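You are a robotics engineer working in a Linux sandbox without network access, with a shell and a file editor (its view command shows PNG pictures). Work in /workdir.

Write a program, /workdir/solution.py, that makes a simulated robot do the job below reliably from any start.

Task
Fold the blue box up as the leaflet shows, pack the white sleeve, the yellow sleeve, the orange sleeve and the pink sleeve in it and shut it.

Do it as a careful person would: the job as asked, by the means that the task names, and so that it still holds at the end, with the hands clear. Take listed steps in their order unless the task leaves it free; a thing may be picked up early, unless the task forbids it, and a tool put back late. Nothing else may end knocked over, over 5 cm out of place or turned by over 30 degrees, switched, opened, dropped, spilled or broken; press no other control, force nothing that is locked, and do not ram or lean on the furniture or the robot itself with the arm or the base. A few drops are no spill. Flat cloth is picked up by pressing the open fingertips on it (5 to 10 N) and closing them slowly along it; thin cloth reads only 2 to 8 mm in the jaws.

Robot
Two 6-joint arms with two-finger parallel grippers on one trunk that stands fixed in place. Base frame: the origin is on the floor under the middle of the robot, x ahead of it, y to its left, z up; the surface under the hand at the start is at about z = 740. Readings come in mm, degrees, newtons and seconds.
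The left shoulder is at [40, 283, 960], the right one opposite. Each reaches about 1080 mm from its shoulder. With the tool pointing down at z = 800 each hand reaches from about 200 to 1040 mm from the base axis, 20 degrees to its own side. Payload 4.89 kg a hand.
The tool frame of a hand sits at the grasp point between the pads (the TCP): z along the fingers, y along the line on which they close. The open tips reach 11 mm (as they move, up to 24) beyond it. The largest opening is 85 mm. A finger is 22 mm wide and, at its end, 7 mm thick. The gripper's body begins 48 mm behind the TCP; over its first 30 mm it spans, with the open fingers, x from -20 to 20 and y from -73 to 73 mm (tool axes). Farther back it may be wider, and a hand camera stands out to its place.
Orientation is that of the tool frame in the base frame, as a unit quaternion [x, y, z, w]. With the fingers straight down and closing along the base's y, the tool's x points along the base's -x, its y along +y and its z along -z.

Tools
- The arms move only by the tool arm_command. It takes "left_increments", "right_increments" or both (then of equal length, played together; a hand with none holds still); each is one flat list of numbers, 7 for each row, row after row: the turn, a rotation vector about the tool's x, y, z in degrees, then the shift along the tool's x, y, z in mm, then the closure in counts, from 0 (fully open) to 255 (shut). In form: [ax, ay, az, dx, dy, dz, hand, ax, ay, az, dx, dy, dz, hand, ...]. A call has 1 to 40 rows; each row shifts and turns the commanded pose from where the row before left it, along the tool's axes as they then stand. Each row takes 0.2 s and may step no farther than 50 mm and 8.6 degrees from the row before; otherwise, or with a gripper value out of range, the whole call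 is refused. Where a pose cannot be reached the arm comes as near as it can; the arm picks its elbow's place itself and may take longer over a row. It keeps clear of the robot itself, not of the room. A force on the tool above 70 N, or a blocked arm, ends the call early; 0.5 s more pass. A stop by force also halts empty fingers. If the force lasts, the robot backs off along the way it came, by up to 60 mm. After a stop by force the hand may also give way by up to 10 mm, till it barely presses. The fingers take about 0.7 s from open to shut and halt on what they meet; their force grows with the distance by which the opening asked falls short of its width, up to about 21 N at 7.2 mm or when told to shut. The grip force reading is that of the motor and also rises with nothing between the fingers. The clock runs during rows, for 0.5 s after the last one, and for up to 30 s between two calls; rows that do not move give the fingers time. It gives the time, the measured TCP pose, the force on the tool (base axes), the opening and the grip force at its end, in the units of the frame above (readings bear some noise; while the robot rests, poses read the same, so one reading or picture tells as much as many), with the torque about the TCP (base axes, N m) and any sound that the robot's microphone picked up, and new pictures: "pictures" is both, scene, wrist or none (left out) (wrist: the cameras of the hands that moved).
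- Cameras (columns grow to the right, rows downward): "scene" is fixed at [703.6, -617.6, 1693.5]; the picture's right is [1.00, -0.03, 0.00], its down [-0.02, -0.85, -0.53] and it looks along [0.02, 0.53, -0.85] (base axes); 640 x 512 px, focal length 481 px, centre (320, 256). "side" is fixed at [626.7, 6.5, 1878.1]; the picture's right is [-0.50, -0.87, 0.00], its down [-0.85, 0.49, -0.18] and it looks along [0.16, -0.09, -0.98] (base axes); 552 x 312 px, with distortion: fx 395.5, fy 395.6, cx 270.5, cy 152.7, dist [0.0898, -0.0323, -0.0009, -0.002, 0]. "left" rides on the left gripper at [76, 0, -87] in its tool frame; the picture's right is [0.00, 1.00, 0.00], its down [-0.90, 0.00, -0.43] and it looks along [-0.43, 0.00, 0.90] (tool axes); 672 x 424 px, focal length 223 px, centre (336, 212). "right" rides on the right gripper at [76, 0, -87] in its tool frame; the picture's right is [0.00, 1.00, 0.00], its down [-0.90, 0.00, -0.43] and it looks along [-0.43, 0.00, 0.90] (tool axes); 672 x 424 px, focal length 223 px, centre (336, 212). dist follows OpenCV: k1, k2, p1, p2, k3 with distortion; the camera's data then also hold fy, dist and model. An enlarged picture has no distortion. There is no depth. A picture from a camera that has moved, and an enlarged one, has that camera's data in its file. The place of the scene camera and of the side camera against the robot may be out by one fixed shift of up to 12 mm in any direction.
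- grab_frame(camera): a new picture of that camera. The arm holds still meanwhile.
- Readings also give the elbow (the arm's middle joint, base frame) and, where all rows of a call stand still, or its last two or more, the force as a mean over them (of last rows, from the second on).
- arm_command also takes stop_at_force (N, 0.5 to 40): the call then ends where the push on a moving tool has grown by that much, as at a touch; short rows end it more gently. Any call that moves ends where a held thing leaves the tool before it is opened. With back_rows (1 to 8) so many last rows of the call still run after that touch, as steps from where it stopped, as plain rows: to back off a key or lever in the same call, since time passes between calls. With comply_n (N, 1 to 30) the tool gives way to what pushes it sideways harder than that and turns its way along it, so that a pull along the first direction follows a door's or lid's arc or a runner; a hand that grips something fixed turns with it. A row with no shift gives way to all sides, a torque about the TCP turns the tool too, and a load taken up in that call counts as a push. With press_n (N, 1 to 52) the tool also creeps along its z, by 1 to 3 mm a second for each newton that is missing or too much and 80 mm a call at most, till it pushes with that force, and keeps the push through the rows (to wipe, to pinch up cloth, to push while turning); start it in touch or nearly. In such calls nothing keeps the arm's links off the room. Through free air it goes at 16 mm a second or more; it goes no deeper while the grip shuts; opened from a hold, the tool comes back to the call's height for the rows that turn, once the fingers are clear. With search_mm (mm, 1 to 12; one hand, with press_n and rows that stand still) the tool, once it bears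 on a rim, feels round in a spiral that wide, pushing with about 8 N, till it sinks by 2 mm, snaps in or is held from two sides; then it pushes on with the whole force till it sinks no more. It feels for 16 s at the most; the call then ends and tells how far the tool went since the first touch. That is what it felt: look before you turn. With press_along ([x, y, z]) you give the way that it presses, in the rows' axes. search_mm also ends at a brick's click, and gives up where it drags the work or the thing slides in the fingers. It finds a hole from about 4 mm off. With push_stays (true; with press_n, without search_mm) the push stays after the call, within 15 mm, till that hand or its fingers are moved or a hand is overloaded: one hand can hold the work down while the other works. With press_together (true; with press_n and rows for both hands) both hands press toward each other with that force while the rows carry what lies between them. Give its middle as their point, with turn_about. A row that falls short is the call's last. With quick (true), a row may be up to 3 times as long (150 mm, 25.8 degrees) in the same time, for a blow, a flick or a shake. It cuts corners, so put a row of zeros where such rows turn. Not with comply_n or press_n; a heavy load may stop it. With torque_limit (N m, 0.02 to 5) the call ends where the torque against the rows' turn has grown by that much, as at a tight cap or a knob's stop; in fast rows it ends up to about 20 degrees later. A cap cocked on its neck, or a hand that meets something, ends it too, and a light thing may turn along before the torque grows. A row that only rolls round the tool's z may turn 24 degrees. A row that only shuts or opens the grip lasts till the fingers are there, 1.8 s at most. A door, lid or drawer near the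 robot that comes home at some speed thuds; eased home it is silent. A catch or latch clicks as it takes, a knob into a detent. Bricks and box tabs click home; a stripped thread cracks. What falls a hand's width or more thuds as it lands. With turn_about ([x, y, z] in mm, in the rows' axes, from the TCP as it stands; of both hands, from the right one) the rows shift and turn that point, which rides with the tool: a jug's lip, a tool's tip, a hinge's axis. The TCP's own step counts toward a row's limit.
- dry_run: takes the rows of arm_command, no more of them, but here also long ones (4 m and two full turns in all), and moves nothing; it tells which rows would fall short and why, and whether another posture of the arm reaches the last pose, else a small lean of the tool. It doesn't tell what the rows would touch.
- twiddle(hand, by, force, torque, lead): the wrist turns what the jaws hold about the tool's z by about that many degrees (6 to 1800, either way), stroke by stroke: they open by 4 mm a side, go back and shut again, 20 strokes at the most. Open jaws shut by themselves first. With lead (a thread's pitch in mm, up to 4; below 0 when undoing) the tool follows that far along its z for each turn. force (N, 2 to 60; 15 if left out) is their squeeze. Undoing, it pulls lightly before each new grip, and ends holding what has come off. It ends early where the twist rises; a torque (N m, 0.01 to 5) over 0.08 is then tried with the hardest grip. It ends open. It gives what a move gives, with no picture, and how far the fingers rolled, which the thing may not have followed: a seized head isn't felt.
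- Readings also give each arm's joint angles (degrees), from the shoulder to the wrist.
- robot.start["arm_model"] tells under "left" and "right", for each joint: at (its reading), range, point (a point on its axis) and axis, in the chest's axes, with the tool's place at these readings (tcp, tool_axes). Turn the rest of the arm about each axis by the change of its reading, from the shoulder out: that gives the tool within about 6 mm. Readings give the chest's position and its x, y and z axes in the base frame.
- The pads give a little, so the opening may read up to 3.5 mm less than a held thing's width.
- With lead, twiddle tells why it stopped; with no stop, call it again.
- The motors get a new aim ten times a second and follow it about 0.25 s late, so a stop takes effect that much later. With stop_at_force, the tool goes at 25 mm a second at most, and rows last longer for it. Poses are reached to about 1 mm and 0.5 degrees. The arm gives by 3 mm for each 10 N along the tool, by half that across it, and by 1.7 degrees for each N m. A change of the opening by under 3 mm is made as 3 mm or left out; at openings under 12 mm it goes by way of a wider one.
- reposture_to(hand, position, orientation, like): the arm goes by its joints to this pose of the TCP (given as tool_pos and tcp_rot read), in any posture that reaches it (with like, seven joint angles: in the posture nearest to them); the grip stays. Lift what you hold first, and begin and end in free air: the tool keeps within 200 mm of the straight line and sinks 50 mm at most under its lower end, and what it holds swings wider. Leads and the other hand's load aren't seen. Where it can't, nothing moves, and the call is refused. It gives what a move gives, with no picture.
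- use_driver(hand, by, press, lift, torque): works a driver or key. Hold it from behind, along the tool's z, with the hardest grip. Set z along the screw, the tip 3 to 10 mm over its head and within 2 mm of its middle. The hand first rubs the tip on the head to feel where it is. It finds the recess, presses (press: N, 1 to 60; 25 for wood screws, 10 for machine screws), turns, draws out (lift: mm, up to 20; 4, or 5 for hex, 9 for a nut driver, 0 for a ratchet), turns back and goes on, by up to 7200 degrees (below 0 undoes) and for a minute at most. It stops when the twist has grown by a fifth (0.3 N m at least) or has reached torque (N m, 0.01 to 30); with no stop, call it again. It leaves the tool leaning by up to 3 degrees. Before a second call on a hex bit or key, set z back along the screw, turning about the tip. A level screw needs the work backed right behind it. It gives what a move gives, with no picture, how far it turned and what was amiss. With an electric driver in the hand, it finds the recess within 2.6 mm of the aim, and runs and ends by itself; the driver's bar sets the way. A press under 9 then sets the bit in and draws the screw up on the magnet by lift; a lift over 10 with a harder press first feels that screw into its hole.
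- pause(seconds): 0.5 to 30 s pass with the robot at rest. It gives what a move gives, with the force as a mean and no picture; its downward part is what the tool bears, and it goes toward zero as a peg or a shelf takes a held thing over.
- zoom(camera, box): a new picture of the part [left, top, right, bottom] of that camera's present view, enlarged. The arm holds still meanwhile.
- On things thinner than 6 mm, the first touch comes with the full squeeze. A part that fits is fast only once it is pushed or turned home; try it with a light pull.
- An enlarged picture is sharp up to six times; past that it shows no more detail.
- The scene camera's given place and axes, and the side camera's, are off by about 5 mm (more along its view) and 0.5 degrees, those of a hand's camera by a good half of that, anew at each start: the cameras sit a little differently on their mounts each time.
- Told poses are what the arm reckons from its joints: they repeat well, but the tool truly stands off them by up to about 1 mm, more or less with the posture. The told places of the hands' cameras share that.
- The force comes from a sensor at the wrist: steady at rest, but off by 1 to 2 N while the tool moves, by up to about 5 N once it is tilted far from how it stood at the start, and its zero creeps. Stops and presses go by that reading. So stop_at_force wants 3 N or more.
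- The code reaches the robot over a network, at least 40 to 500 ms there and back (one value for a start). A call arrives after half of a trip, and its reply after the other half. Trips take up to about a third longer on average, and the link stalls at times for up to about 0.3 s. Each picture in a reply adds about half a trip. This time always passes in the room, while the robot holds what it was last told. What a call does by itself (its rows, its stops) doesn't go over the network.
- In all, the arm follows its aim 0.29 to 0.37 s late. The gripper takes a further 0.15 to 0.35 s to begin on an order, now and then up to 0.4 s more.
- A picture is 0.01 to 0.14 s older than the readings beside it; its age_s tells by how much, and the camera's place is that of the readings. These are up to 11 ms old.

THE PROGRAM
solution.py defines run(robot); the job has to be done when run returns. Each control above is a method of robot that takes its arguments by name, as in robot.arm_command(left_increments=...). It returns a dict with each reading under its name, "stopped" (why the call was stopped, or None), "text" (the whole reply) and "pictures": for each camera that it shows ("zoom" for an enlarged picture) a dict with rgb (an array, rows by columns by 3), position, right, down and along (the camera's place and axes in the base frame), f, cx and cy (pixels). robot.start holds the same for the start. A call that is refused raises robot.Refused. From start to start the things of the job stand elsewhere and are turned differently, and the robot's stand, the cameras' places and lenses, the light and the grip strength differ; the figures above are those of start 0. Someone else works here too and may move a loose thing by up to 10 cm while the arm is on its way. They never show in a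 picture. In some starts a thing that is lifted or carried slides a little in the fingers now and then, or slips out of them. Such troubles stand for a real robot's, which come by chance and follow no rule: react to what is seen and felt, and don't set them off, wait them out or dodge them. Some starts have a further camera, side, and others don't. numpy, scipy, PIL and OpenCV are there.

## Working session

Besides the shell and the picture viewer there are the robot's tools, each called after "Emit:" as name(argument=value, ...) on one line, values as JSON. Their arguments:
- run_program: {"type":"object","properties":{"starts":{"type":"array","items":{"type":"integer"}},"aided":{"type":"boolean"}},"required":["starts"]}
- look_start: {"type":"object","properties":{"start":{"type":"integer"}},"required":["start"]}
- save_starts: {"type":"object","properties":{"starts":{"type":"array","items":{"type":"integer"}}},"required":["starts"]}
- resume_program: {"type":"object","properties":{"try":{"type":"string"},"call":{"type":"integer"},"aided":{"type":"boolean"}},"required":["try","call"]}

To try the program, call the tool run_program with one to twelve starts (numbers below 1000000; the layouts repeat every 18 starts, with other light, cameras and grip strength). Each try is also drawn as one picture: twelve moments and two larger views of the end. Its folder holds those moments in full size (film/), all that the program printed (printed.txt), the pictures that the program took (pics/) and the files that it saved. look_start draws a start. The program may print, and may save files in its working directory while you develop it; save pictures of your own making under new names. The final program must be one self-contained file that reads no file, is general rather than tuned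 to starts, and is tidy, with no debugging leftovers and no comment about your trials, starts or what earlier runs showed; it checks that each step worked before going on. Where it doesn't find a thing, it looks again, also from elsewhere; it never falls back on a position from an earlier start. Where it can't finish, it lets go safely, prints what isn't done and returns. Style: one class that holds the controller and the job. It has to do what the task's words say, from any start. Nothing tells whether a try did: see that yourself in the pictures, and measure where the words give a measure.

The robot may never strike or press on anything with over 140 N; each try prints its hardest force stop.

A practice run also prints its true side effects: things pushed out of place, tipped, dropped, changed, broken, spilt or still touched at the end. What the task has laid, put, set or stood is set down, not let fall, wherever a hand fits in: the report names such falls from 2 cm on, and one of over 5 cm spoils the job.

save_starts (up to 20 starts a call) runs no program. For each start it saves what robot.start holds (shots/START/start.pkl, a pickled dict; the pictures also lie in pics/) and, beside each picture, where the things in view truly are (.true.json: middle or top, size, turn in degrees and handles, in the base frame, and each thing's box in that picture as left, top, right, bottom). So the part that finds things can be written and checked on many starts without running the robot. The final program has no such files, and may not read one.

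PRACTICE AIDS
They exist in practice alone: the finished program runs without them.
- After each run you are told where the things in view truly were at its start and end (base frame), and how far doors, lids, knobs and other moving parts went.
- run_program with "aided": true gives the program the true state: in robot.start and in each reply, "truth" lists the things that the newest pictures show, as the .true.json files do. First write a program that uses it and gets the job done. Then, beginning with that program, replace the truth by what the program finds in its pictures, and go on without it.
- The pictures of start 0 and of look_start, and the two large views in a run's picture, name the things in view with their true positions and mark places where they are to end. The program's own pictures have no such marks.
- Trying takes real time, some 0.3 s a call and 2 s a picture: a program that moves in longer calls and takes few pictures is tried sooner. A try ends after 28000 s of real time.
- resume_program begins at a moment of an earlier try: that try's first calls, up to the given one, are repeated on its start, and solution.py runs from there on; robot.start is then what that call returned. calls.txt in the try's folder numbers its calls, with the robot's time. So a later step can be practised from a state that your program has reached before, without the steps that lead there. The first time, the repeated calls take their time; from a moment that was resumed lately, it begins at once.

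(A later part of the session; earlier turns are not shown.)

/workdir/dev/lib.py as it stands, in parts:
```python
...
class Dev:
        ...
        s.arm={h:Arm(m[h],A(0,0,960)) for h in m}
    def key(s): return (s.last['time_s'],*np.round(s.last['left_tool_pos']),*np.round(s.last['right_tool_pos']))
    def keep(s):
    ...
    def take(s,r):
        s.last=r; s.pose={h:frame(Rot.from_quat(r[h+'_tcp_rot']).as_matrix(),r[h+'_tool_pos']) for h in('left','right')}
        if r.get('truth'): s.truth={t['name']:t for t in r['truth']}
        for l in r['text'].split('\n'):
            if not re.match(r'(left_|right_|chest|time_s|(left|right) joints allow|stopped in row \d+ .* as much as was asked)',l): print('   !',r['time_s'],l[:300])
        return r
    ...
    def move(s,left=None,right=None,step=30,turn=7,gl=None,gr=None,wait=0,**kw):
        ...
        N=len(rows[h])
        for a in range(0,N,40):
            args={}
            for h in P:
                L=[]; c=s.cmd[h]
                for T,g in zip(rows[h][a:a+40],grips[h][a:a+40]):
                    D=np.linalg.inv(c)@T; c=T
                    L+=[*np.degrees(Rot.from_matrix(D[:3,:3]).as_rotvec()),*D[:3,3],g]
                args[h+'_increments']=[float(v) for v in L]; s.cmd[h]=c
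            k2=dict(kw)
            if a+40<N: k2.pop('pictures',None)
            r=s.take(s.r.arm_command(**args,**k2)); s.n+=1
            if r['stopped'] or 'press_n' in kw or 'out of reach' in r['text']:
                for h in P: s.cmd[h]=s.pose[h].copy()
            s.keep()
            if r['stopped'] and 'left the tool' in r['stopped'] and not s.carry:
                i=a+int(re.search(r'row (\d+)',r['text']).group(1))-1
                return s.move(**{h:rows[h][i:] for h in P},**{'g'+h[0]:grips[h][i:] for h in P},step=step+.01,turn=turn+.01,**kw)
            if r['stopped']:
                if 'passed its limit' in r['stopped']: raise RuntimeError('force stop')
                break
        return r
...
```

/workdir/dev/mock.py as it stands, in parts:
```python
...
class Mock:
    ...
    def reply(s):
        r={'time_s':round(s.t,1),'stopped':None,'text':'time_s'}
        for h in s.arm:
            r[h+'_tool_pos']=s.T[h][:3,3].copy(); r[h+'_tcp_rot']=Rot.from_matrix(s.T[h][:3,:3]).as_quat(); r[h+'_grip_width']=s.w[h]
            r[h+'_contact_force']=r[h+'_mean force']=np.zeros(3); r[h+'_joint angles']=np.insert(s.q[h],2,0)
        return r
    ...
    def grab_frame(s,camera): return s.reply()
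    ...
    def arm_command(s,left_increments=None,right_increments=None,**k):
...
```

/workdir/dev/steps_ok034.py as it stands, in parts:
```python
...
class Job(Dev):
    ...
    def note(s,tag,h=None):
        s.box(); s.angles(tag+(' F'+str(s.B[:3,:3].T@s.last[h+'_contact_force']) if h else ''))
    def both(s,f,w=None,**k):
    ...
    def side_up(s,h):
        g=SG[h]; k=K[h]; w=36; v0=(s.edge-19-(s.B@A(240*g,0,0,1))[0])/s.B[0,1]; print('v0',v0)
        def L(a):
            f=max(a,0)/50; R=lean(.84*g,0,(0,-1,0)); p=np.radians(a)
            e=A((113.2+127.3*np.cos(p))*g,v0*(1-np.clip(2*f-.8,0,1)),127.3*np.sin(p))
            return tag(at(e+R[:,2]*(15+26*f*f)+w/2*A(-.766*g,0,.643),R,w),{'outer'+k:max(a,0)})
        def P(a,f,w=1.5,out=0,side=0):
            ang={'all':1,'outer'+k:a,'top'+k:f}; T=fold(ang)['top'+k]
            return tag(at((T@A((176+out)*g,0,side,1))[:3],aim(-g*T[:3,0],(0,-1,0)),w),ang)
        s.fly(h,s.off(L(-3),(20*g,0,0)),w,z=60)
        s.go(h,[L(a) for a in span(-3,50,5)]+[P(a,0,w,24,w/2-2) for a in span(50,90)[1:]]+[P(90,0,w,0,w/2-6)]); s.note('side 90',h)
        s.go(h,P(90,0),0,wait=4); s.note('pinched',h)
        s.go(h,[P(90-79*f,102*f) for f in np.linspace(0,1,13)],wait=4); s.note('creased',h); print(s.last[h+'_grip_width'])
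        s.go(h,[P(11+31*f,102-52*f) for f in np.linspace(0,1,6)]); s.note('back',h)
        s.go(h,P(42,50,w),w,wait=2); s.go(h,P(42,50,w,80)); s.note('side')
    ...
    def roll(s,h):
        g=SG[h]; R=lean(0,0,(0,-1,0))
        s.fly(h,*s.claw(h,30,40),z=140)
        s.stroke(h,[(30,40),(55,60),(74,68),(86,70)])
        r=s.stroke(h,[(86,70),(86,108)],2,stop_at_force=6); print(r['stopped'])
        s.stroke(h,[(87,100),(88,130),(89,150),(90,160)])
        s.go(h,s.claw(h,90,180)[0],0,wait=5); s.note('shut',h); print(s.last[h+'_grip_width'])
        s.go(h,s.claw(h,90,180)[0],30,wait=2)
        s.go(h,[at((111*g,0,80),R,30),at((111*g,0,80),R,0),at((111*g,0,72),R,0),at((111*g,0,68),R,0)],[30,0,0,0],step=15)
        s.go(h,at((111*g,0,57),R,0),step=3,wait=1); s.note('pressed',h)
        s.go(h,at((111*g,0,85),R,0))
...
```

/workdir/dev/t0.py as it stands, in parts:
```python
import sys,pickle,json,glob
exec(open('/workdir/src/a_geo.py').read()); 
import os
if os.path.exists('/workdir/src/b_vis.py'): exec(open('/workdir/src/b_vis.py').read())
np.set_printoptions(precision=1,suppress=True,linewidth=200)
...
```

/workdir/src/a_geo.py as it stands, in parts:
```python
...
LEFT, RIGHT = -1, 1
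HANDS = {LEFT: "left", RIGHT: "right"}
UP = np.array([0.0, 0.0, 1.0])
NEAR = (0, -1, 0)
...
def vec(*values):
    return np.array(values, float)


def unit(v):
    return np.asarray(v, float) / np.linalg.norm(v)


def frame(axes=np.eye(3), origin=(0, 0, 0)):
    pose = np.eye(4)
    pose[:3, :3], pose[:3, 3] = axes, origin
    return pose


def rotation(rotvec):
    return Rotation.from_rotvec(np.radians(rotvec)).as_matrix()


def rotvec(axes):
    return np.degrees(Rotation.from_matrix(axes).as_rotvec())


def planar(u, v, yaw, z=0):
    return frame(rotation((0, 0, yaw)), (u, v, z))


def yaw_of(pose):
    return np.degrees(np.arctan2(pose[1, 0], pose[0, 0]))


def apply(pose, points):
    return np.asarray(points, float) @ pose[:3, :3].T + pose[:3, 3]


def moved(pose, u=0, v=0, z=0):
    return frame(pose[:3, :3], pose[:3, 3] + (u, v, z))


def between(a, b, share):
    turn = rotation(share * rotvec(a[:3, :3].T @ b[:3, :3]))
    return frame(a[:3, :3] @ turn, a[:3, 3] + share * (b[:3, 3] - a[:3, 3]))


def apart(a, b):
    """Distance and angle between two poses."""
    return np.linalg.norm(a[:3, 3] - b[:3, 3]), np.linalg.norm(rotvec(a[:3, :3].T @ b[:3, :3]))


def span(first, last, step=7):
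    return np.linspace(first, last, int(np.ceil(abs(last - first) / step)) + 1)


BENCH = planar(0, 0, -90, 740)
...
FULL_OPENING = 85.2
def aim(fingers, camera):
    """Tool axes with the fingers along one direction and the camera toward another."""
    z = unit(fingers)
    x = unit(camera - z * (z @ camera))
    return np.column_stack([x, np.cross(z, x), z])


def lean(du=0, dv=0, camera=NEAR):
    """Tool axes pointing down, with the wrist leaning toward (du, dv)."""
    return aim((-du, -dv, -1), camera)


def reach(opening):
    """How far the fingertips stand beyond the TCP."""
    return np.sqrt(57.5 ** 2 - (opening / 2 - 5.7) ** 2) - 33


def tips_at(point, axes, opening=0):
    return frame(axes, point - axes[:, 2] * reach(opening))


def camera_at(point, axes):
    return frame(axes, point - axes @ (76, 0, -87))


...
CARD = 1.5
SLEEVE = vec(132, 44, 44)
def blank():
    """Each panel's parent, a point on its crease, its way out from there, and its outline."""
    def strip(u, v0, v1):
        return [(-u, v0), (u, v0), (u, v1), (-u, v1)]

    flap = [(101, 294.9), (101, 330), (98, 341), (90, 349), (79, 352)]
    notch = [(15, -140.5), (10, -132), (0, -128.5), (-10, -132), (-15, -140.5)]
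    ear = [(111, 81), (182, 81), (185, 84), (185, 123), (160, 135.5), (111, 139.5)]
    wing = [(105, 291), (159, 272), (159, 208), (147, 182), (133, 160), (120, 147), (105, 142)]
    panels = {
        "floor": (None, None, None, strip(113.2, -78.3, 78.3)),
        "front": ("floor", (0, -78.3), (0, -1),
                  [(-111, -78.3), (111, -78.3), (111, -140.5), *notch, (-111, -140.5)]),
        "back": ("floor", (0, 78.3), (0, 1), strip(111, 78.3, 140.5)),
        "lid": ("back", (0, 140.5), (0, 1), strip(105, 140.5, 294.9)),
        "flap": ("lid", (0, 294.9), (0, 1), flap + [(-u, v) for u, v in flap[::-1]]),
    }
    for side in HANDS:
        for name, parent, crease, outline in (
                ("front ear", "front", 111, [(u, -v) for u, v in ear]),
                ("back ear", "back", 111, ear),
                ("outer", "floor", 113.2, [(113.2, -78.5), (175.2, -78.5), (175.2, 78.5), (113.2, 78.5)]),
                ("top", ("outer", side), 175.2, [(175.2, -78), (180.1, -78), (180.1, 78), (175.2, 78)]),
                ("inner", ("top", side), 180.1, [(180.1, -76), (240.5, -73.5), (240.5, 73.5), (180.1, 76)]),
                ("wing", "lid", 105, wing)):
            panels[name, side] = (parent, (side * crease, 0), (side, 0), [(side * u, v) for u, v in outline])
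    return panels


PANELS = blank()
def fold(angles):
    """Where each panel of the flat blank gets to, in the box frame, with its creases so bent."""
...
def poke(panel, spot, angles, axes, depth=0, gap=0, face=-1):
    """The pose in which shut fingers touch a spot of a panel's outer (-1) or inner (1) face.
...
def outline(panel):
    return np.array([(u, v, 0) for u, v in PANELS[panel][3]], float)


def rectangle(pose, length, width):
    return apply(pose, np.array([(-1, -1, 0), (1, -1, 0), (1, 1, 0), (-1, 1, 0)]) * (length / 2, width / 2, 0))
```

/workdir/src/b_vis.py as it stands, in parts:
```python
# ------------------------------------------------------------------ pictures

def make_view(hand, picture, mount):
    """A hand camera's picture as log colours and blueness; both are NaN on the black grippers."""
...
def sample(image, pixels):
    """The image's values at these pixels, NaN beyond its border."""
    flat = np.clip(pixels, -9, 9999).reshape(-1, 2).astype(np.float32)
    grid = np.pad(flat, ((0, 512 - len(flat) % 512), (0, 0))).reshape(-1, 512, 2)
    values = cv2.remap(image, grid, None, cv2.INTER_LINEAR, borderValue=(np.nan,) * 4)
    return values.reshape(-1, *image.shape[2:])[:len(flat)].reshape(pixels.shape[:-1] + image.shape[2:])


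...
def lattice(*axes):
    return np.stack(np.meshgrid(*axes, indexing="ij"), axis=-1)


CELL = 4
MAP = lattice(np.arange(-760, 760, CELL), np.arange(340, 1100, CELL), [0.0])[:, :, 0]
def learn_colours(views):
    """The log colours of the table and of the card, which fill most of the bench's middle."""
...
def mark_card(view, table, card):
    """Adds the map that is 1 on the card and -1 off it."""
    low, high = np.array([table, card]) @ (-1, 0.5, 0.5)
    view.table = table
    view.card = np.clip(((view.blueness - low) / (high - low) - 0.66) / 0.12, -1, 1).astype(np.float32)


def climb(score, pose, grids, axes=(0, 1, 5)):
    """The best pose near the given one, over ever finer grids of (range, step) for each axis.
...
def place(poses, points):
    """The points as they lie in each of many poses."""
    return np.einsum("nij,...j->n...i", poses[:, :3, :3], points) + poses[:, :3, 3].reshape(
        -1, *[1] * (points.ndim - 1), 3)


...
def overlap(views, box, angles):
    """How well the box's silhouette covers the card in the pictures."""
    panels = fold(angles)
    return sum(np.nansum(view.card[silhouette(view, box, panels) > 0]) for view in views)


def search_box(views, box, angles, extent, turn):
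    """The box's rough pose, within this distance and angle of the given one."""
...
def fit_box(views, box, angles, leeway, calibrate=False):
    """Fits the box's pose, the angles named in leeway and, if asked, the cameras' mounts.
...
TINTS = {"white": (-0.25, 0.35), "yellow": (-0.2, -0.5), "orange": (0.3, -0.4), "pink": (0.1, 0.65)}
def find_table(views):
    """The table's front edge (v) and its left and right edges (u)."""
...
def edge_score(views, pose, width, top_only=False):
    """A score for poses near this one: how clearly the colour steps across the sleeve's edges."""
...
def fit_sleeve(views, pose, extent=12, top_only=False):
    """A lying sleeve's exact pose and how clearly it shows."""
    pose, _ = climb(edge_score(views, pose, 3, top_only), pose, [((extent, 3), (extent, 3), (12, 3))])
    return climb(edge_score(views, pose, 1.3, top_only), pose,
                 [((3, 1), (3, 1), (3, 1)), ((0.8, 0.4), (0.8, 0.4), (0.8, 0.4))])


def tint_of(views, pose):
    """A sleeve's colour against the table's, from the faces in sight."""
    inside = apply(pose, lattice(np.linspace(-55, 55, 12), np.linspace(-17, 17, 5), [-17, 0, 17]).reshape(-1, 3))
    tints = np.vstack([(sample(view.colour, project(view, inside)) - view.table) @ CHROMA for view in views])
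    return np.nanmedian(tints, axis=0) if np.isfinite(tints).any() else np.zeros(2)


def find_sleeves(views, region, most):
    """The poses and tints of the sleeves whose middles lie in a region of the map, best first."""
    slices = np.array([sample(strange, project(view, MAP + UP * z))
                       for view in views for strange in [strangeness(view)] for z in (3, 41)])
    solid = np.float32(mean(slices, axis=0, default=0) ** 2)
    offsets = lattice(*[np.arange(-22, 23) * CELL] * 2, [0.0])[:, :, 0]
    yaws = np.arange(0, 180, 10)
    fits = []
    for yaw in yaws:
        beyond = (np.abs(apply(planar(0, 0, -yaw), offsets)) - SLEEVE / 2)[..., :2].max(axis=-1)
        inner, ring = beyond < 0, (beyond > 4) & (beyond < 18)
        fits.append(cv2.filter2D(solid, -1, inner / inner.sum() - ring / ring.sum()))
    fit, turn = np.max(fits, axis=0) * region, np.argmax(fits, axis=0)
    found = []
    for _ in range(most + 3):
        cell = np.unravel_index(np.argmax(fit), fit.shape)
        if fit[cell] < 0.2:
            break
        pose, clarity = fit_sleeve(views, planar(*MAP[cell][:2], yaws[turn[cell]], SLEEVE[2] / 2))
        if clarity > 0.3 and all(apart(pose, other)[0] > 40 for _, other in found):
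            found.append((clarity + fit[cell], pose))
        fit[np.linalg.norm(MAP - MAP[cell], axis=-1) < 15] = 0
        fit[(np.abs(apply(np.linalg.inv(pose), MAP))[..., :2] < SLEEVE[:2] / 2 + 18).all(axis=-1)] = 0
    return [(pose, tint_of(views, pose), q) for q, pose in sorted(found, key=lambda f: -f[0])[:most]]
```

```bash
cd /workdir && python3 - <<'E'
p='src/a_geo.py'; s=open(p).read()
s=s.replace('''def camera_at(point, axes):
    return frame(axes, point - axes @ (76, 0, -87))
''','''def vantage(eye, target):
    """The tool pose whose camera stands at eye and sees the target clear of the fingers."""
    sight = unit(vec(*target) - eye)
    ahead = unit(sight * (1, 1, 0))
    tilt = np.arccos(-sight[2]) - np.radians(12)
    axes = aim(ahead * np.sin(tilt) - UP * np.cos(tilt), -ahead)
    return frame(axes, eye - axes @ (76, 0, -87))
''')
open(p,'w').write(s)
p='src/b_vis.py'; s=open(p).read()
s=s.replace("tint_of(views, pose), q) for q, pose","tint_of(views, pose), q) for q, pose")
s+='''def distance_map(polygons):
    """How far each cell of the map is from the nearest of these polygons."""
    free = np.ones(MAP.shape[:2], np.uint8)
    for polygon in polygons:
        cv2.fillPoly(free, [np.round(map_pixels(polygon)).astype(np.int32)], 0)
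    return cv2.distanceTransform(free, cv2.DIST_L2, 5) * CELL


def map_pixels(points):
    return (points - MAP[0, 0])[..., 1::-1] / CELL


def room(distances, poses):
    """The least distance on that map from a sleeve in each of these poses."""
    footprint = lattice(np.linspace(-0.5, 0.5, 9), [-0.5, 0, 0.5], [0.0]).reshape(-1, 3) * SLEEVE
    return np.nan_to_num(sample(distances, map_pixels(place(poses, footprint)))).min(axis=1)


'''
open(p,'w').write(s)
E
cat > src/c_job.py <<'E'
# ------------------------------------------------------------------ the job

OVERHANG = 36
PACKING_PLACE = planar(0, 620, 0)
WORK_ZONE = np.array([(-320, -200, 0), (320, -200, 0), (320, 130, 0), (230, 200, 0), (230, 370, 0),
                      (-230, 370, 0), (-230, 200, 0), (-320, 130, 0)], float)
SLOTS = {"white": -66, "yellow": -6, "orange": 53, "pink": 67.5}
WORLD = np.eye(4)


class BoxPacker:
    def __init__(self, robot):
        self.robot = robot
        self.reply = self.pose = None
        self.read(robot.start)
        self.aimed = dict(self.pose)
        self.opening = {side: self.width(side) for side in HANDS}
        self.mount = {side: np.eye(4) for side in HANDS}
        self.colours = {}
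        self.box = WORLD
        self.angles = {}
        self.edge = self.table = None
        self.sleeves = {}
        self.packed = {}
        self.holder = None
        self.carrier = None

    # -------------------------------------------------------------- the arms

    def read(self, reply):
        self.reply = reply
        self.pose = {
            side: np.linalg.inv(BENCH) @ frame(Rotation.from_quat(reply[hand + "_tcp_rot"]).as_matrix(),
                                               reply[hand + "_tool_pos"])
            for side, hand in HANDS.items()}

    def width(self, side):
        return self.reply[HANDS[side] + "_grip_width"]

    def support(self, side):
        """The force that pushes a tool upward."""
        return self.reply[HANDS[side] + "_contact_force"][2]

    def here(self, side, base=None):
        return np.linalg.inv(self.box if base is None else base) @ self.aimed[side]

    def move(self, paths, opening=None, base=None, step=30, turn=7, wait=0, **options):
        """Takes the hands together along their paths; false if a touch ended that early.

        A path is a list of poses or of (pose, opening), in the box frame unless base says otherwise.
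        """
        base = self.box if base is None else base
        goals = {}
        for side, path in paths.items():
            width = self.opening[side] if opening is None else opening
            path = [p if isinstance(p, tuple) else (p, width) for p in (path if isinstance(path, list) else [path])]
            goals[side] = [(base @ pose, width) for pose, width in path]
        rows, last = [], self.aimed
        for i in range(max(map(len, goals.values()))):
            goal = {side: path[min(i, len(path) - 1)] for side, path in goals.items()}
            gaps = np.array([apart(last[side], goal[side][0]) for side in goal])
            count = max(1, int(np.ceil((gaps / (step, turn)).max() - 1e-6)))
            rows += [{side: (between(last[side], pose, k / count), width) for side, (pose, width) in goal.items()}
                     for k in range(1, count + 1)]
            last = {side: pose for side, (pose, _) in goal.items()}
        return self.play(rows + rows[-1:] * wait, options)

    def play(self, rows, options):
        while rows:
            batch, increments = rows[:40], {}
            for side in batch[0]:
                numbers = []
                for pose, width in (row[side] for row in batch):
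                    change = np.linalg.inv(self.aimed[side]) @ pose
                    closure = np.clip(round(255 * (1 - width / FULL_OPENING)), 0, 255)
                    numbers += [*rotvec(change[:3, :3]), *change[:3, 3], closure]
                    self.aimed[side], self.opening[side] = pose, width
                increments[HANDS[side] + "_increments"] = [float(n) for n in numbers]
            self.read(self.robot.arm_command(**increments, **options))
            stopped, text = self.reply["stopped"], self.reply["text"]
            if stopped or "out of reach" in text:
                self.aimed.update({side: self.pose[side] for side in batch[0]})
            if not stopped:
                rows = rows[40:]
            elif "left the tool" in stopped and self.carrier is None:
                row = re.search(r"row (\d+)", text)
                rest = rows[max(0, int(row.group(1)) - 1) if row else 0:]
                return self.move({side: [row[side] for row in rest] for side in batch[0]},
                                 base=WORLD, step=45, turn=8, **options)
            elif "stop_at_force" in options and "as much as was asked" in text:
                return False
            else:
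                raise RuntimeError("a move was stopped: " + stopped)
        return True

    def go(self, side, path, opening=None, **options):
        return self.move({side: path}, opening, **options)

    def both(self, path, opening=None, **options):
        return self.move({side: path(side) for side in HANDS}, opening, **options)

    def grip(self, side, opening, wait=3):
        self.go(side, self.here(side), opening, wait=wait)

    def fly(self, goals, opening=None, height=150, base=None):
        """Takes the hands up to a height, across, and down to their goals."""
        paths = {}
        for side, goal in goals.items():
            start = self.here(side, base)
            start, end = (moved(pose, z=max(0, height - pose[2, 3])) for pose in (start, goal))
            middle = between(start, end, 0.5)
            if apart(start, end)[1] > 110:
                middle[:3, :3] = lean()
            paths[side] = [start, middle, end, goal]
        self.move(paths, opening, base, step=45, turn=8.3)

    def press(self, goals, opening, depth=10, height=110):
        """Sets the fingertips on card that lies on the table, and leans on it."""
        self.fly({side: moved(goal, z=70) for side, goal in goals.items()}, opening, height)
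        if not self.move({side: moved(goal, z=7) for side, goal in goals.items()}, step=10, stop_at_force=6):
            raise RuntimeError("something is in the way of the fingers")
        for extra in (0, 4):
            self.move({side: moved(goal, z=-depth - extra) for side, goal in goals.items()}, step=4)
            if all(self.support(side) > 0.7 * depth for side in goals):
                return
        raise RuntimeError("the fingers do not feel the card")

    def hold(self, side, u, v, axes, opening, depth=10, height=110):
        low_corner = 11 * abs(axes[2, 0]) + 7 * abs(axes[2, 1])
        self.press({side: tips_at((u, v, CARD + low_corner), axes, opening)}, opening, depth, height)

    def hold_floor(self, side):
        """Has this hand hold the box's floor down, and the other one free."""
        if self.holder != side:
            self.let_go()
            self.fly({-side: self.near_view(-side)}, 0)
            self.hold(side, 45 * side, 5, lean(), 50, height=160)
            self.holder = side

    def let_go(self):
        if self.holder:
            start = self.here(self.holder)
            self.go(self.holder, [moved(start, z=14), moved(start, z=130)])
            self.holder = None

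    def withdraw(self):
        """Opens the hands a little and backs them out along their fingers, then up and aside."""
        self.holder = self.carrier = None
        for side in HANDS:
            self.aimed[side] = self.pose[side]
            self.grip(side, min(FULL_OPENING, self.width(side) + 8))
            start = self.here(side, WORLD)
            if start[2, 3] < 300:
                self.go(side, start @ frame(origin=(0, 0, -70)), base=WORLD)
        self.fly({side: self.high_view(side) for side in HANDS}, 0, 200)

    # -------------------------------------------------------------- looking

    @staticmethod
    def near_view(side, v=-10):
        return vantage(vec(270 * side, v, 300), (95 * side, v, 0))

    @staticmethod
    def high_view(side):
        return vantage(vec(340 * side, -100, 450), (0, 40, 50))

    def shoot(self, side):
        self.read(self.robot.grab_frame(camera=HANDS[side]))
        view = make_view(side, self.reply["pictures"][HANDS[side]], self.mount[side])
        if side in self.colours:
            mark_card(view, *self.colours[side])
        return view

    def sweep(self, stations):
        """Pictures of the bench from both hands, at each (eye, target) of the right hand."""
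        views = []
        for eye, target in stations:
            self.fly({side: vantage(vec(*eye) * (side, 1, 1), vec(*target) * (side, 1, 1)) for side in HANDS},
                     0, 300, WORLD)
            views += [self.shoot(side) for side in HANDS]
        return views

    def survey(self):
        """Finds the blank, the table and the sleeves, and sets the cameras right by the blank."""
        views = self.sweep([((200, 570, 380), (200, 650, 0)), ((300, 690, 420), (80, 690, 0)),
                            ((500, 700, 430), (410, 700, 0))])
        for side in HANDS:
            self.colours[side] = learn_colours([view for view in views if view.hand == side])
        for view in views:
            mark_card(view, *self.colours[view.hand])
        rough = search_box(views, planar(0, 660, 0), {}, 240, 180)
        box, _, mounts, share = fit_box(views, rough, {}, {}, calibrate=True)
        if share < 0.75:
            raise RuntimeError("the blank was not found")
        self.box = box
        for view in views:
            view.pose = view.pose @ mounts[view.hand]
        self.mount = {side: self.mount[side] @ mounts[side] for side in HANDS}
        self.edge, left, right = find_table(views)
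        self.table = np.array([(left, self.edge), (right, self.edge + 520)])
        self.name_sleeves(views)

    def on_table(self, points, margin):
        return ((points[..., :2] > self.table[0] + margin) & (points[..., :2] < self.table[1] - margin)).all(axis=-1)

    def name_sleeves(self, views):
        names = [name for name in SLOTS if name not in self.packed]
        found = find_sleeves(views, self.on_table(MAP, 5), len(names))
        if len(found) < len(names):
            raise RuntimeError("a sleeve was not found")
        unlike = [[np.linalg.norm(np.clip(f[1], -0.6, 0.7) - TINTS[name]) for f in found] for name in names]
        self.sleeves = {names[i]: found[k][0] for i, k in zip(*linear_sum_assignment(unlike))}

    def look(self, eyes, scans=None, height=150):
        """Measures the box from these tool poses; scans gives the creases in doubt and their ranges."""
        self.fly(eyes, 0, height)
        if self.locate([self.shoot(side) for side in eyes], scans or {}):
            return
        self.let_go()
        self.fly({side: self.high_view(side) for side in HANDS}, 0, 200)
        if not self.locate([self.shoot(side) for side in HANDS], scans or {}):
            raise RuntimeError("the box was not found")

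    def locate(self, views, scans):
        locked = any(self.angles.get(("inner", side), 0) > 80 for side in HANDS)
        for extent in (0, 150):
            box, angles = self.box, dict(self.angles)
            if extent:
                box = search_box(views, box, angles, extent, 50)
            for name, (low, high) in scans.items():
                values = span(low, high, 4)
                cover = np.array([overlap(views, box, {**angles, name: value}) for value in values])
                likely = values[cover >= cover.max() - 40]
                angles[name] = likely[np.argmin(np.abs(likely - angles.get(name, 0)))]
            leeway = {name: 6 if name in scans or angles.get(name, 0) > 0 else 1.5 for name in list(PANELS)[1:]}
            leeway.update({"front": 1.5, "back": 1.5} if locked else {}, lid=6)
            leeway.update({(name, side): 1 for side in HANDS for name in ("outer", "top", "inner")
                           if angles.get(("inner", side), 0) > 80})
            box, angles, _, share = fit_box(views, box, angles, leeway)
            if share > 0.6:
                self.box, self.angles = box, angles
                return True
        return False

    def expect(self, name, low, high=180):
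        if not low <= self.angles[name] <= high:
            raise RuntimeError(f"the crease {name} stands at {self.angles[name]:.0f} degrees")

    # -------------------------------------------------------------- carrying sleeves

    def refind(self, name, views):
        """Finds a sleeve again near where it lay, else anywhere; gives how far it has moved."""
        old = self.sleeves[name]
        others = [pose for other, pose in self.sleeves.items() if other != name]
        region = self.on_table(MAP, 5) & (np.linalg.norm(MAP - old[:3, 3], axis=-1) < 140)
        found = [f[0] for f in find_sleeves(views, region, 3)
                 if all(apart(f[0], other)[0] > 30 for other in others)
                 and np.linalg.norm(np.clip(f[1], -0.6, 0.7) - TINTS[name]) < 0.65]
        if found:
            self.sleeves[name] = found[0]
            return apart(old, found[0])[0]
        self.name_sleeves(self.sweep([((330, 560, 400), (330, 640, 0)), ((500, 700, 430), (410, 700, 0))]))
        return np.inf

    @staticmethod
    def grip_on(sleeve, tips):
        """The tool pose that grips a lying sleeve with the fingertips at this height."""
        along = sleeve[:3, 0] * (1, 1, 0)
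        along *= np.sign(along @ (0.15 * np.sign(sleeve[0, 3]), -1, 0))
        return tips_at((*sleeve[:2, 3], tips), lean(camera=along), SLEEVE[1])

    def pick(self, name, tips):
        """Grips a sleeve and lifts it a little; gives the hand."""
        for _ in range(4):
            side = LEFT if self.sleeves[name][0, 3] < 0 else RIGHT
            self.fly({side: moved(self.grip_on(self.sleeves[name], tips), z=100)}, 72, 150, WORLD)
            if self.refind(name, [self.shoot(side)]) < 25:
                break
        else:
            raise RuntimeError(f"the {name} sleeve was not found")
        grip = self.grip_on(self.sleeves[name], tips)
        self.go(side, moved(grip, z=60 - tips), base=WORLD)
        if not self.go(side, grip, base=WORLD, step=10, stop_at_force=5):
            raise RuntimeError(f"the fingers met something beside the {name} sleeve")
        self.grip(side, 36)
        if abs(self.width(side) - SLEEVE[1]) > 4:
            raise RuntimeError(f"the {name} sleeve is not in the fingers")
        self.carrier = side
        return side

    def slide_in_grip(self, side, tips):
        """How far the held sleeve has slid toward the camera, and down."""
        if abs(self.width(side) - SLEEVE[1]) > 4:
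            raise RuntimeError("the sleeve has slipped out of the fingers")
        views = [self.shoot(side)]
        nominal = self.pose[side] @ frame(np.diag([1.0, -1, -1]), (0, 0, reach(SLEEVE[1]) + tips - SLEEVE[2] / 2))
        pose, _ = climb(edge_score(views, nominal, 5, True), nominal, [((30, 2), (16, 2), (12, 3))], (0, 2, 4))
        pose, clarity = climb(edge_score(views, pose, 2, True), pose, [((3, 0.5), (3, 0.5), (3, 1))], (0, 2, 4))
        along, _, up = apply(np.linalg.inv(nominal), pose[:3, 3])
        return along, -up

    def set_down(self, side, goal, opening, base=None):
        """Lowers the held sleeve till it stands, and opens the fingers."""
        if not self.go(side, goal, base=base, step=4, stop_at_force=4):
            if self.here(side, base)[2, 3] > goal[2, 3] + 16:
                raise RuntimeError("the sleeve met something on its way down")
        self.carrier = None
        self.grip(side, opening, wait=2)

    def clear_the_way(self):
        """Sets aside those sleeves that lie where the blank and the hands have to go."""
        goal = planar(0, self.edge + OVERHANG, 0)
        sweep = [apply(between(self.box, goal, share), outline(name))
                 for share in np.linspace(0, 1, 25) for name in PANELS]
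        needed = distance_map(sweep + [apply(goal, WORK_ZONE)])
        for _ in range(8):
            in_the_way = [name for name, pose in self.sleeves.items() if room(needed, pose[None])[0] < 14]
            if not in_the_way:
                return
            self.set_aside(max(in_the_way, key=lambda name: abs(self.sleeves[name][0, 3])), needed)
        raise RuntimeError("a sleeve is still in the way")

    def set_aside(self, name, needed):
        tips = 14
        side = self.pick(name, tips)
        start = self.sleeves[name]
        others = distance_map([rectangle(pose, *SLEEVE[:2]) for other, pose in self.sleeves.items() if other != name])
        border = cv2.distanceTransform(self.on_table(MAP, 0).astype(np.uint8), cv2.DIST_L2, 5) * CELL

        def score(poses):
            slack = np.min([room(needed, poses) - 24, room(others, poses) - 40, room(border, poses) - 20], axis=0)
            stretch = np.linalg.norm(poses[:, :2, 3] - (283 * side, 40), axis=1)
            return (np.minimum(slack, 12) - np.maximum(stretch - 820, 0)
                    - 0.03 * np.linalg.norm(poses[:, :3, 3] - start[:3, 3], axis=1))

        spot, _ = climb(score, planar(420 * side, self.edge + 260, 90, SLEEVE[2] / 2), [((220, 8), (200, 8), (60, 30))])
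        if min(room(others, spot[None])[0], room(border, spot[None])[0]) < 10:
            self.grip(side, 72)
            raise RuntimeError(f"there is no room to set the {name} sleeve aside")
        goal = self.grip_on(spot, tips)
        path = np.array([between(self.grip_on(start, tips), goal, share) for share in np.linspace(0, 1, 15)])
        lift = 22 if room(others, path).min() > 20 else 66
        self.go(side, [moved(self.here(side, WORLD), z=lift), moved(goal, z=lift)], base=WORLD, step=20)
        _, sunk = self.slide_in_grip(side, tips)
        self.go(side, moved(goal, z=min(lift, sunk + 10)), base=WORLD, step=15)
        self.set_down(side, moved(goal, z=sunk - 1), 66, WORLD)
        self.sleeves[name] = spot
        self.go(side, moved(goal, z=100), base=WORLD)
        self.refind(name, [self.shoot(side)])

    # -------------------------------------------------------------- folding the tray

    def bring_to_edge(self):
        """Slides the blank till its front hangs over the table's edge, where fingers get under it."""
        goal = planar(0, self.edge + OVERHANG, 0)
        for _ in range(6):
            self.look({side: self.near_view(side, 70) for side in HANDS})
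            if abs(self.box[1, 3] - goal[1, 3]) < 6 and abs(self.box[0, 3]) < 20 and abs(yaw_of(self.box)) < 2:
                return
            self.press({side: tips_at((145 * side, 30, CARD), lean(), 20) for side in HANDS}, 20)
            held = {side: self.here(side) for side in HANDS}
            self.both(lambda side: [between(self.box, goal, share) @ held[side] for share in np.linspace(0, 1, 7)],
                      base=WORLD, step=12, turn=3)
            self.box = goal
            self.both(lambda side: moved(held[side], z=25), step=10)
        raise RuntimeError("the blank does not slide to the table's edge")

    def start_back_crease(self):
        """Tips the floor up against the held back wall, which then stands off the table."""
        self.hold(LEFT, -60, 115, lean(-0.6, 0, (-1, 0, 0)), 0, depth=7, height=150)

        def under_front(angle, out=0):
            crease = vec(0, 78.3, CARD / 2)
            tipped = frame(rotation((-angle, 0, 0)), crease) @ frame(origin=-crease)
            return moved(tipped @ poke("front", (70, -140.5), {}, tipped[:3, :3].T @ lean(0, -0.47), 20), v=-out)

        self.fly({RIGHT: moved(under_front(0), v=-25, z=-6)}, 0)
        self.go(RIGHT, [moved(under_front(0), z=-6)] + [under_front(a) for a in span(0, 55, 3)])
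        self.go(RIGHT, [under_front(a, max(0, 36 - a) * 1.3) for a in span(55, 14, 3)] + [under_front(14, 49)])
        self.go(LEFT, moved(self.here(LEFT), z=15), step=3)
        self.angles["back"] = 22
        self.look({side: self.near_view(side, 40) for side in HANDS}, {"back": (0, 60)})
        self.expect("back", 12)

    def raise_back_wall(self):
        """Pushes the lid over by its wing, first with the floor held, then well past upright."""
        def under_wing(angle):
            axes = lean(min(1.2, 0.55 + angle * 0.012), 0.25, (-1, 0, 0))
            return poke("lid", (157, 215), {"back": angle}, axes, 20 + max(0, angle - 90) * 0.6)

        self.hold(LEFT, -25, 5, lean(0, -0.2), 50)
        self.fly({RIGHT: moved(under_wing(10), u=25)}, 0, 120)
        self.go(RIGHT, [under_wing(a) for a in (*span(10, 106, 6), *span(106, 32, 12))])
        self.go(LEFT, moved(self.here(LEFT), z=14))
        self.hold(LEFT, -212, 20, lean(-0.5, 0, (-1, 0, 0)), FULL_OPENING, height=100)
        self.go(RIGHT, [under_wing(a) for a in span(32, 156, 6)], wait=10)
        self.go(RIGHT, [under_wing(a) for a in span(156, 64, 10)]
                + [moved(under_wing(64), u=60), moved(under_wing(64), u=70, v=-200, z=30)])
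        self.go(LEFT, moved(self.here(LEFT), z=14))
        self.angles.update(back=76, lid=8)
        self.look({side: self.near_view(side) for side in HANDS}, {"back": (10, 100)})
        self.expect("back", 62, 100)

    def raise_front_wall(self):
        def under_front(angle):
            return poke("front", (85, -140.5), {"front": angle}, lean(0.3, -0.47), 20 - max(0, angle - 60) * 0.07)

        self.hold_floor(LEFT)
        self.fly({RIGHT: moved(under_front(0), v=-30, z=-6)}, 0, 110)
        self.go(RIGHT, [moved(under_front(0), z=-6)] + [under_front(a) for a in span(0, 148)], wait=10)
        self.go(RIGHT, [under_front(a) for a in span(148, 65, 12)])
        self.angles["front"] = 80
        self.look({RIGHT: self.near_view(RIGHT)}, {"front": (0, 100)})
        self.expect("front", 62, 100)

    def fold_ears(self, side):
        """Bends both ears of one side far into the box, from where they spring back to square."""
        front, back = ("front ear", side), ("back ear", side)
        self.hold_floor(-side)
        self.look({side: self.near_view(side)})
        walls = {"front": self.angles["front"] + 2, "back": self.angles["back"]}

        def on_front_ear(angle):
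            return poke(front, (165 * side, -108), {**walls, front: angle}, lean(0.3 * side, -0.1))

        def on_back_ear(angle):
            share = np.clip((angle - 30) / 100, 0, 1)
            axes = lean((0.9 - 0.6 * share) * side, 0.2 - 0.45 * share)
            return poke(back, (168 * side, 108), {**walls, back: angle}, axes)

        self.fly({side: on_front_ear(-14)}, 0, 105)
        self.go(side, [on_front_ear(a) for a in span(-14, 162, 10)], wait=5)
        behind = on_back_ear(-14)
        self.go(side, [on_front_ear(a) for a in span(162, 70, 15)]
                + [moved(behind, u=60 * side, v=-110), moved(behind, u=45 * side), behind])
        self.go(side, [on_back_ear(a) for a in span(-14, 162, 10)], wait=5)
        self.go(side, [on_back_ear(a) for a in span(162, 70, 15)])
        self.angles.update({front: 85, back: 85})
        self.look({side: self.near_view(side)}, {front: (0, 90), back: (0, 90)})
        self.expect(front, 60)
        self.expect(back, 60)

    def raise_side_wall(self, side):
        """Lifts a side flap between the fingers, then pinches it and creases it along its top."""
        outer, top, gap = ("outer", side), ("top", side), 36
        self.hold_floor(-side)
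        self.look({side: self.near_view(side)})
        v = (self.edge - 19 - apply(self.box, (240 * side, 0, 0))[1]) / self.box[1, 1]

        def lifting(angle):
            share, axes = max(angle, 0) / 50, lean(0.84 * side)
            end = vec((113.2 + 127.3 * np.cos(np.radians(angle))) * side, v * (1 - np.clip(2 * share - 0.8, 0, 1)),
                      127.3 * np.sin(np.radians(angle)))
            upward = vec(-0.766 * side, 0, 0.643)
            return tips_at(end + axes[:, 2] * (15 + 26 * share ** 2) + gap / 2 * upward, axes, gap)

        def astride(wall, bend, opening=CARD, out=0, aside=0):
            pose = fold({outer: wall, top: bend})[top]
            return tips_at(apply(pose, ((176 + out) * side, 0, aside)), aim(-side * pose[:3, 0], NEAR), opening)

        self.fly({side: moved(lifting(-3), u=20 * side)}, gap, 60)
        self.go(side, [lifting(a) for a in span(-3, 50, 5)]
                + [astride(a, 0, gap, 24, gap / 2 - 2) for a in span(50, 90)[1:]]
                + [astride(90, 0, gap, 0, gap / 2 - 6)])
        self.go(side, astride(90, 0), 0, wait=4)
        if not 0.9 < self.width(side) < 4:
            raise RuntimeError("the side wall is not in the fingers")
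        self.go(side, [astride(90 - 79 * s, 102 * s) for s in np.linspace(0, 1, 13)], wait=4)
        self.go(side, [astride(11 + 31 * s, 102 - 52 * s) for s in np.linspace(0, 1, 6)])
        self.go(side, astride(42, 50, gap), gap, wait=2)
        self.go(side, astride(42, 50, gap, 80))
        self.angles.update({outer: 41, top: 50})
        self.look({side: self.near_view(side)}, {outer: (0, 70), top: (0, 90)})
        self.expect(outer, 20)
        self.expect(top, 25)

    @staticmethod
    def claw(side, wall, bend):
        """Pose and opening with one finger behind the outer wall and one on the inner wall's far side."""
        inner = ("inner", side)
        pose = fold({("outer", side): wall, ("top", side): min(bend, 90), inner: max(0, bend - 90)})[inner]
        u, _, z = apply(pose, (np.interp(bend, [110, 150], [220, 234]) * side, 0, -4.5)) * (side, 1, 1)
        tilt = np.radians(np.interp(bend, [80, 100, 140, 180], [40, 27, 10, 0]))
        opening = np.clip((115.5 + max(0, 88 - wall) * 0.9 - u) / np.cos(tilt) - 3.5, 0, 56)
        u, z = (u, z) + (opening / 2 + 3.5) * vec(np.cos(tilt), -np.sin(tilt))
        return tips_at((u * side, 0, z), lean(np.tan(tilt) * side), opening), opening

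    def roll_side_wall(self, side):
        """Rolls the inner wall down over the ears and presses its tabs into the floor."""
        def stroke(stations, step=7):
            return [self.claw(side, *(vec(*a) + (vec(*b) - a) * share)) for a, b in zip(stations, stations[1:])
                    for share in np.linspace(0, 1, int(np.abs(vec(*b) - a).max() / step) + 2)[1:]]

        def over_wall(z, opening):
            return tips_at((111 * side, 0, z), lean(), opening), opening

        self.hold_floor(-side)
        start, opening = self.claw(side, 30, 40)
        self.fly({side: start}, opening, 140)
        self.go(side, stroke([(30, 40), (55, 60), (74, 68), (86, 70)]))
        self.go(side, stroke([(86, 70), (86, 108)], 2), stop_at_force=6)
        self.go(side, stroke([(87, 100), (88, 130), (89, 150), (90, 160)]))
        self.go(side, self.claw(side, 90, 180)[0], 0, wait=5)
        doubled = 4 < self.width(side) < 9
        self.grip(side, 30, wait=2)
        self.go(side, [over_wall(80, 30), over_wall(80, 0), over_wall(72, 0), over_wall(68, 0)], step=15)
        self.go(side, over_wall(57, 0), step=3, wait=1)
        self.go(side, over_wall(85, 0))
        self.angles.update({(name, side): 90 for name in ("front ear", "back ear", "outer", "top", "inner")})
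        self.angles.update(front=88, back=88)
        self.look({side: self.near_view(side)}, {("outer", side): (30, 90), ("inner", side): (0, 90)})
        self.expect(("outer", side), 82)
        self.expect(("inner", side), 75)
        if not doubled:
            raise RuntimeError("the inner wall did not close on the outer one")

    def move_tray(self):
        """Takes the tray by its side walls and slides it wholly onto the table."""
        def astride(side, z):
            return tips_at((111 * side, 0, z), lean())

        self.let_go()
        self.fly({side: astride(side, 80) for side in HANDS}, 30)
        if not self.both(lambda side: astride(side, 35), step=10, stop_at_force=5):
            raise RuntimeError("the fingers met the tray's walls")
        self.both(lambda side: astride(side, 35), 0, wait=3)
        if not all(4 < self.width(side) < 9 for side in HANDS):
            raise RuntimeError("the tray's walls are not in the fingers")
        self.both(lambda side: [between(self.box, PACKING_PLACE, share) @ astride(side, 35)
                                for share in np.linspace(0, 1, 5)], base=WORLD, step=15, turn=3)
        self.box = PACKING_PLACE
        self.both(lambda side: astride(side, 35), 30, wait=2)
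        self.look({side: self.high_view(side) for side in HANDS})
        shift, turn = apart(self.box, PACKING_PLACE)
        if shift > 25 or turn > 8:
            raise RuntimeError("the tray did not follow the hands")

    # -------------------------------------------------------------- packing

    def pack(self, name):
        """Lays a sleeve in its slot, clear of the side walls and the front, where wings and flap go."""
        last = len(self.packed) == len(SLOTS) - 1
        tips, slot = 26 if last else 20, SLOTS[name]
        side = self.pick(name, tips)

        def carried(u, v, bottom):
            return tips_at((u, v, tips + bottom), lean(), SLEEVE[1])

        self.go(side, [moved(self.here(side), z=85), carried(290 * side, -15, 85)], step=25)
        if not self.locate([self.shoot(-side)], {}):
            raise RuntimeError("the box was not found")
        along, sunk = self.slide_in_grip(side, tips)
        self.go(side, [carried(250 * side, along - 5, 76 + sunk), carried(slot, along - 3, 76 + sunk)], step=25)
        along, sunk = self.slide_in_grip(side, tips)
        self.go(side, carried(slot, along - 1, 68 + sunk))
        if not self.go(side, carried(slot, along + 2, 25 + sunk), step=8, stop_at_force=5):
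            raise RuntimeError(f"the {name} sleeve met something on its way down")
        self.set_down(side, carried(slot, along + 6, CARD + sunk - 1), 48)
        self.packed[name] = planar(slot, 6, 90, CARD + SLEEVE[2] / 2)
        del self.sleeves[name]
        self.go(side, carried(slot, 3, 55), step=15)
        self.go(side, vantage(vec(slot, -95, 250), (slot, -42, 0)), 72)
        self.check_packed([self.shoot(side)])
        self.fly({side: self.high_view(side)}, 0)

    def check_packed(self, views):
        for name, expected in self.packed.items():
            pose, clarity = fit_sleeve(views, self.box @ expected, 9, top_only=True)
            if clarity < 0.3:
                raise RuntimeError(f"the {name} sleeve does not lie in its slot")
            self.packed[name] = np.linalg.inv(self.box) @ pose

    def close_up_sleeves(self):
        """Pushes the first three sleeves together, with the tray held by its left wall."""
        def finger(u, z):
            return tips_at((u, 6, z), lean())

        self.fly({LEFT: tips_at((-111, 0, 80), lean()), RIGHT: finger(91, 80)}, 26)
        self.grip(RIGHT, 0)
        if not self.move({LEFT: tips_at((-111, 0, 50), lean()), RIGHT: finger(91, 30)}, step=10, stop_at_force=5):
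            raise RuntimeError("the fingers met something beside the sleeves")
        self.grip(LEFT, 0)
        self.go(RIGHT, [finger(75, 25), finger(44, 25)], step=6)
        self.move({RIGHT: [(finger(52, 25), 0), (finger(52, 70), 0)], LEFT: (self.here(LEFT), 26)}, step=15)
        self.go(LEFT, moved(self.here(LEFT), z=40))
        self.fly({LEFT: self.high_view(LEFT)}, 0)
        for name, u in zip(self.packed, (-78, -34, 10)):
            self.packed[name] = planar(u, 6, 90, CARD + SLEEVE[2] / 2)
        self.go(RIGHT, vantage(vec(10, -95, 250), (10, -42, 0)), 72)
        self.check_packed([self.shoot(RIGHT)])
        self.fly({RIGHT: self.high_view(RIGHT)}, 0)

    # -------------------------------------------------------------- shutting

    def overview(self, scans=None, height=150):
        self.look({side: self.high_view(side) for side in HANDS}, scans, height)

    def lid_angles(self):
        """The lid's and back wall's bend, as that of a lid on an upright wall."""
        return {"back": 90, "lid": self.angles["lid"] + self.angles["back"] - 90}

    def bend_wing(self, side):
        wing = ("wing", side)
        self.overview()

        def astride(angle, opening=CARD, out=0):
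            pose = fold({**self.lid_angles(), wing: angle})[wing]
            fingers = -pose[:3, :3] @ unit((0.6 * side, 1, 0))
            return tips_at(apply(pose, (130 * side, 250, 0)) - out * fingers, aim(fingers, side * pose[:3, 0]), opening)

        start = self.angles.get(wing, 0)
        self.fly({side: astride(start, 40, 50)}, 40, 250)
        self.go(side, astride(start))
        self.grip(side, 0)
        if not 0.9 < self.width(side) < 4:
            raise RuntimeError("the wing is not in the fingers")
        self.go(side, [astride(a) for a in span(start, 118)], wait=3)
        self.go(side, [astride(a) for a in span(118, 62)])
        self.grip(side, 25, wait=2)
        self.go(side, [astride(62, 25, 50), astride(30, 25, 110)])
        self.angles[wing] = 61
        self.overview({wing: (0, 90)}, 300)
        self.expect(wing, 42)

    def bend_flap(self):
        """Hooks the flap far over with one hand while a finger of the other backs the lid."""
        lid = self.lid_angles()

        def claw(angle, up=0, gap=0):
            panels = fold({**lid, "flap": angle})
            _, v, z = apply(panels["flap"], (0, np.interp(angle, [0, 60], [335, 340]), -CARD / 2))
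            crease = apply(panels["lid"], (0, 294.9, 0))[1]
            front = v + np.interp(angle, [0, 20, 70, 100], [10, 7, 6, 0]) + gap
            opening = max(crease + np.interp(angle, [90, 130], [12, 2]) - front, 20)
            return tips_at((5, front + opening / 2, z + up), lean(camera=(1, 0, 0)), opening), opening

        def backing(angle, gap=0):
            return poke("lid", (-10, np.interp(angle, [20, 45, 80], [280, 262, 205])), lid, lean(-0.7, -2.1), 0, gap, 1)

        self.fly({LEFT: backing(0, 90)}, 0)
        self.go(LEFT, backing(0), step=15)
        start, opening = claw(0, gap=20)
        self.fly({RIGHT: start}, opening, 325)
        self.move({RIGHT: [claw(a) for a in span(0, 95, 5)], LEFT: [backing(a) for a in span(0, 95, 5)]})
        self.go(LEFT, [moved(backing(95, 50), z=-10), moved(backing(95, 110), u=-40)])
        self.go(RIGHT, [claw(a) for a in span(95, 146)], wait=3)
        self.go(RIGHT, [claw(a) for a in span(146, 75, 12)] + [claw(75, 50)])
        self.go(LEFT, moved(self.here(LEFT), u=-150))
        self.angles["flap"] = 81
        self.overview({"flap": (0, 100)}, 200)
        self.expect("flap", 62)

    @staticmethod
    def fork(side, raised, out=0, back=0):
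        """The pose whose open fingers straddle a wing's crease, with the lid so far from shut."""
        pose = fold({"back": 90, "lid": 90 - raised})["lid"]
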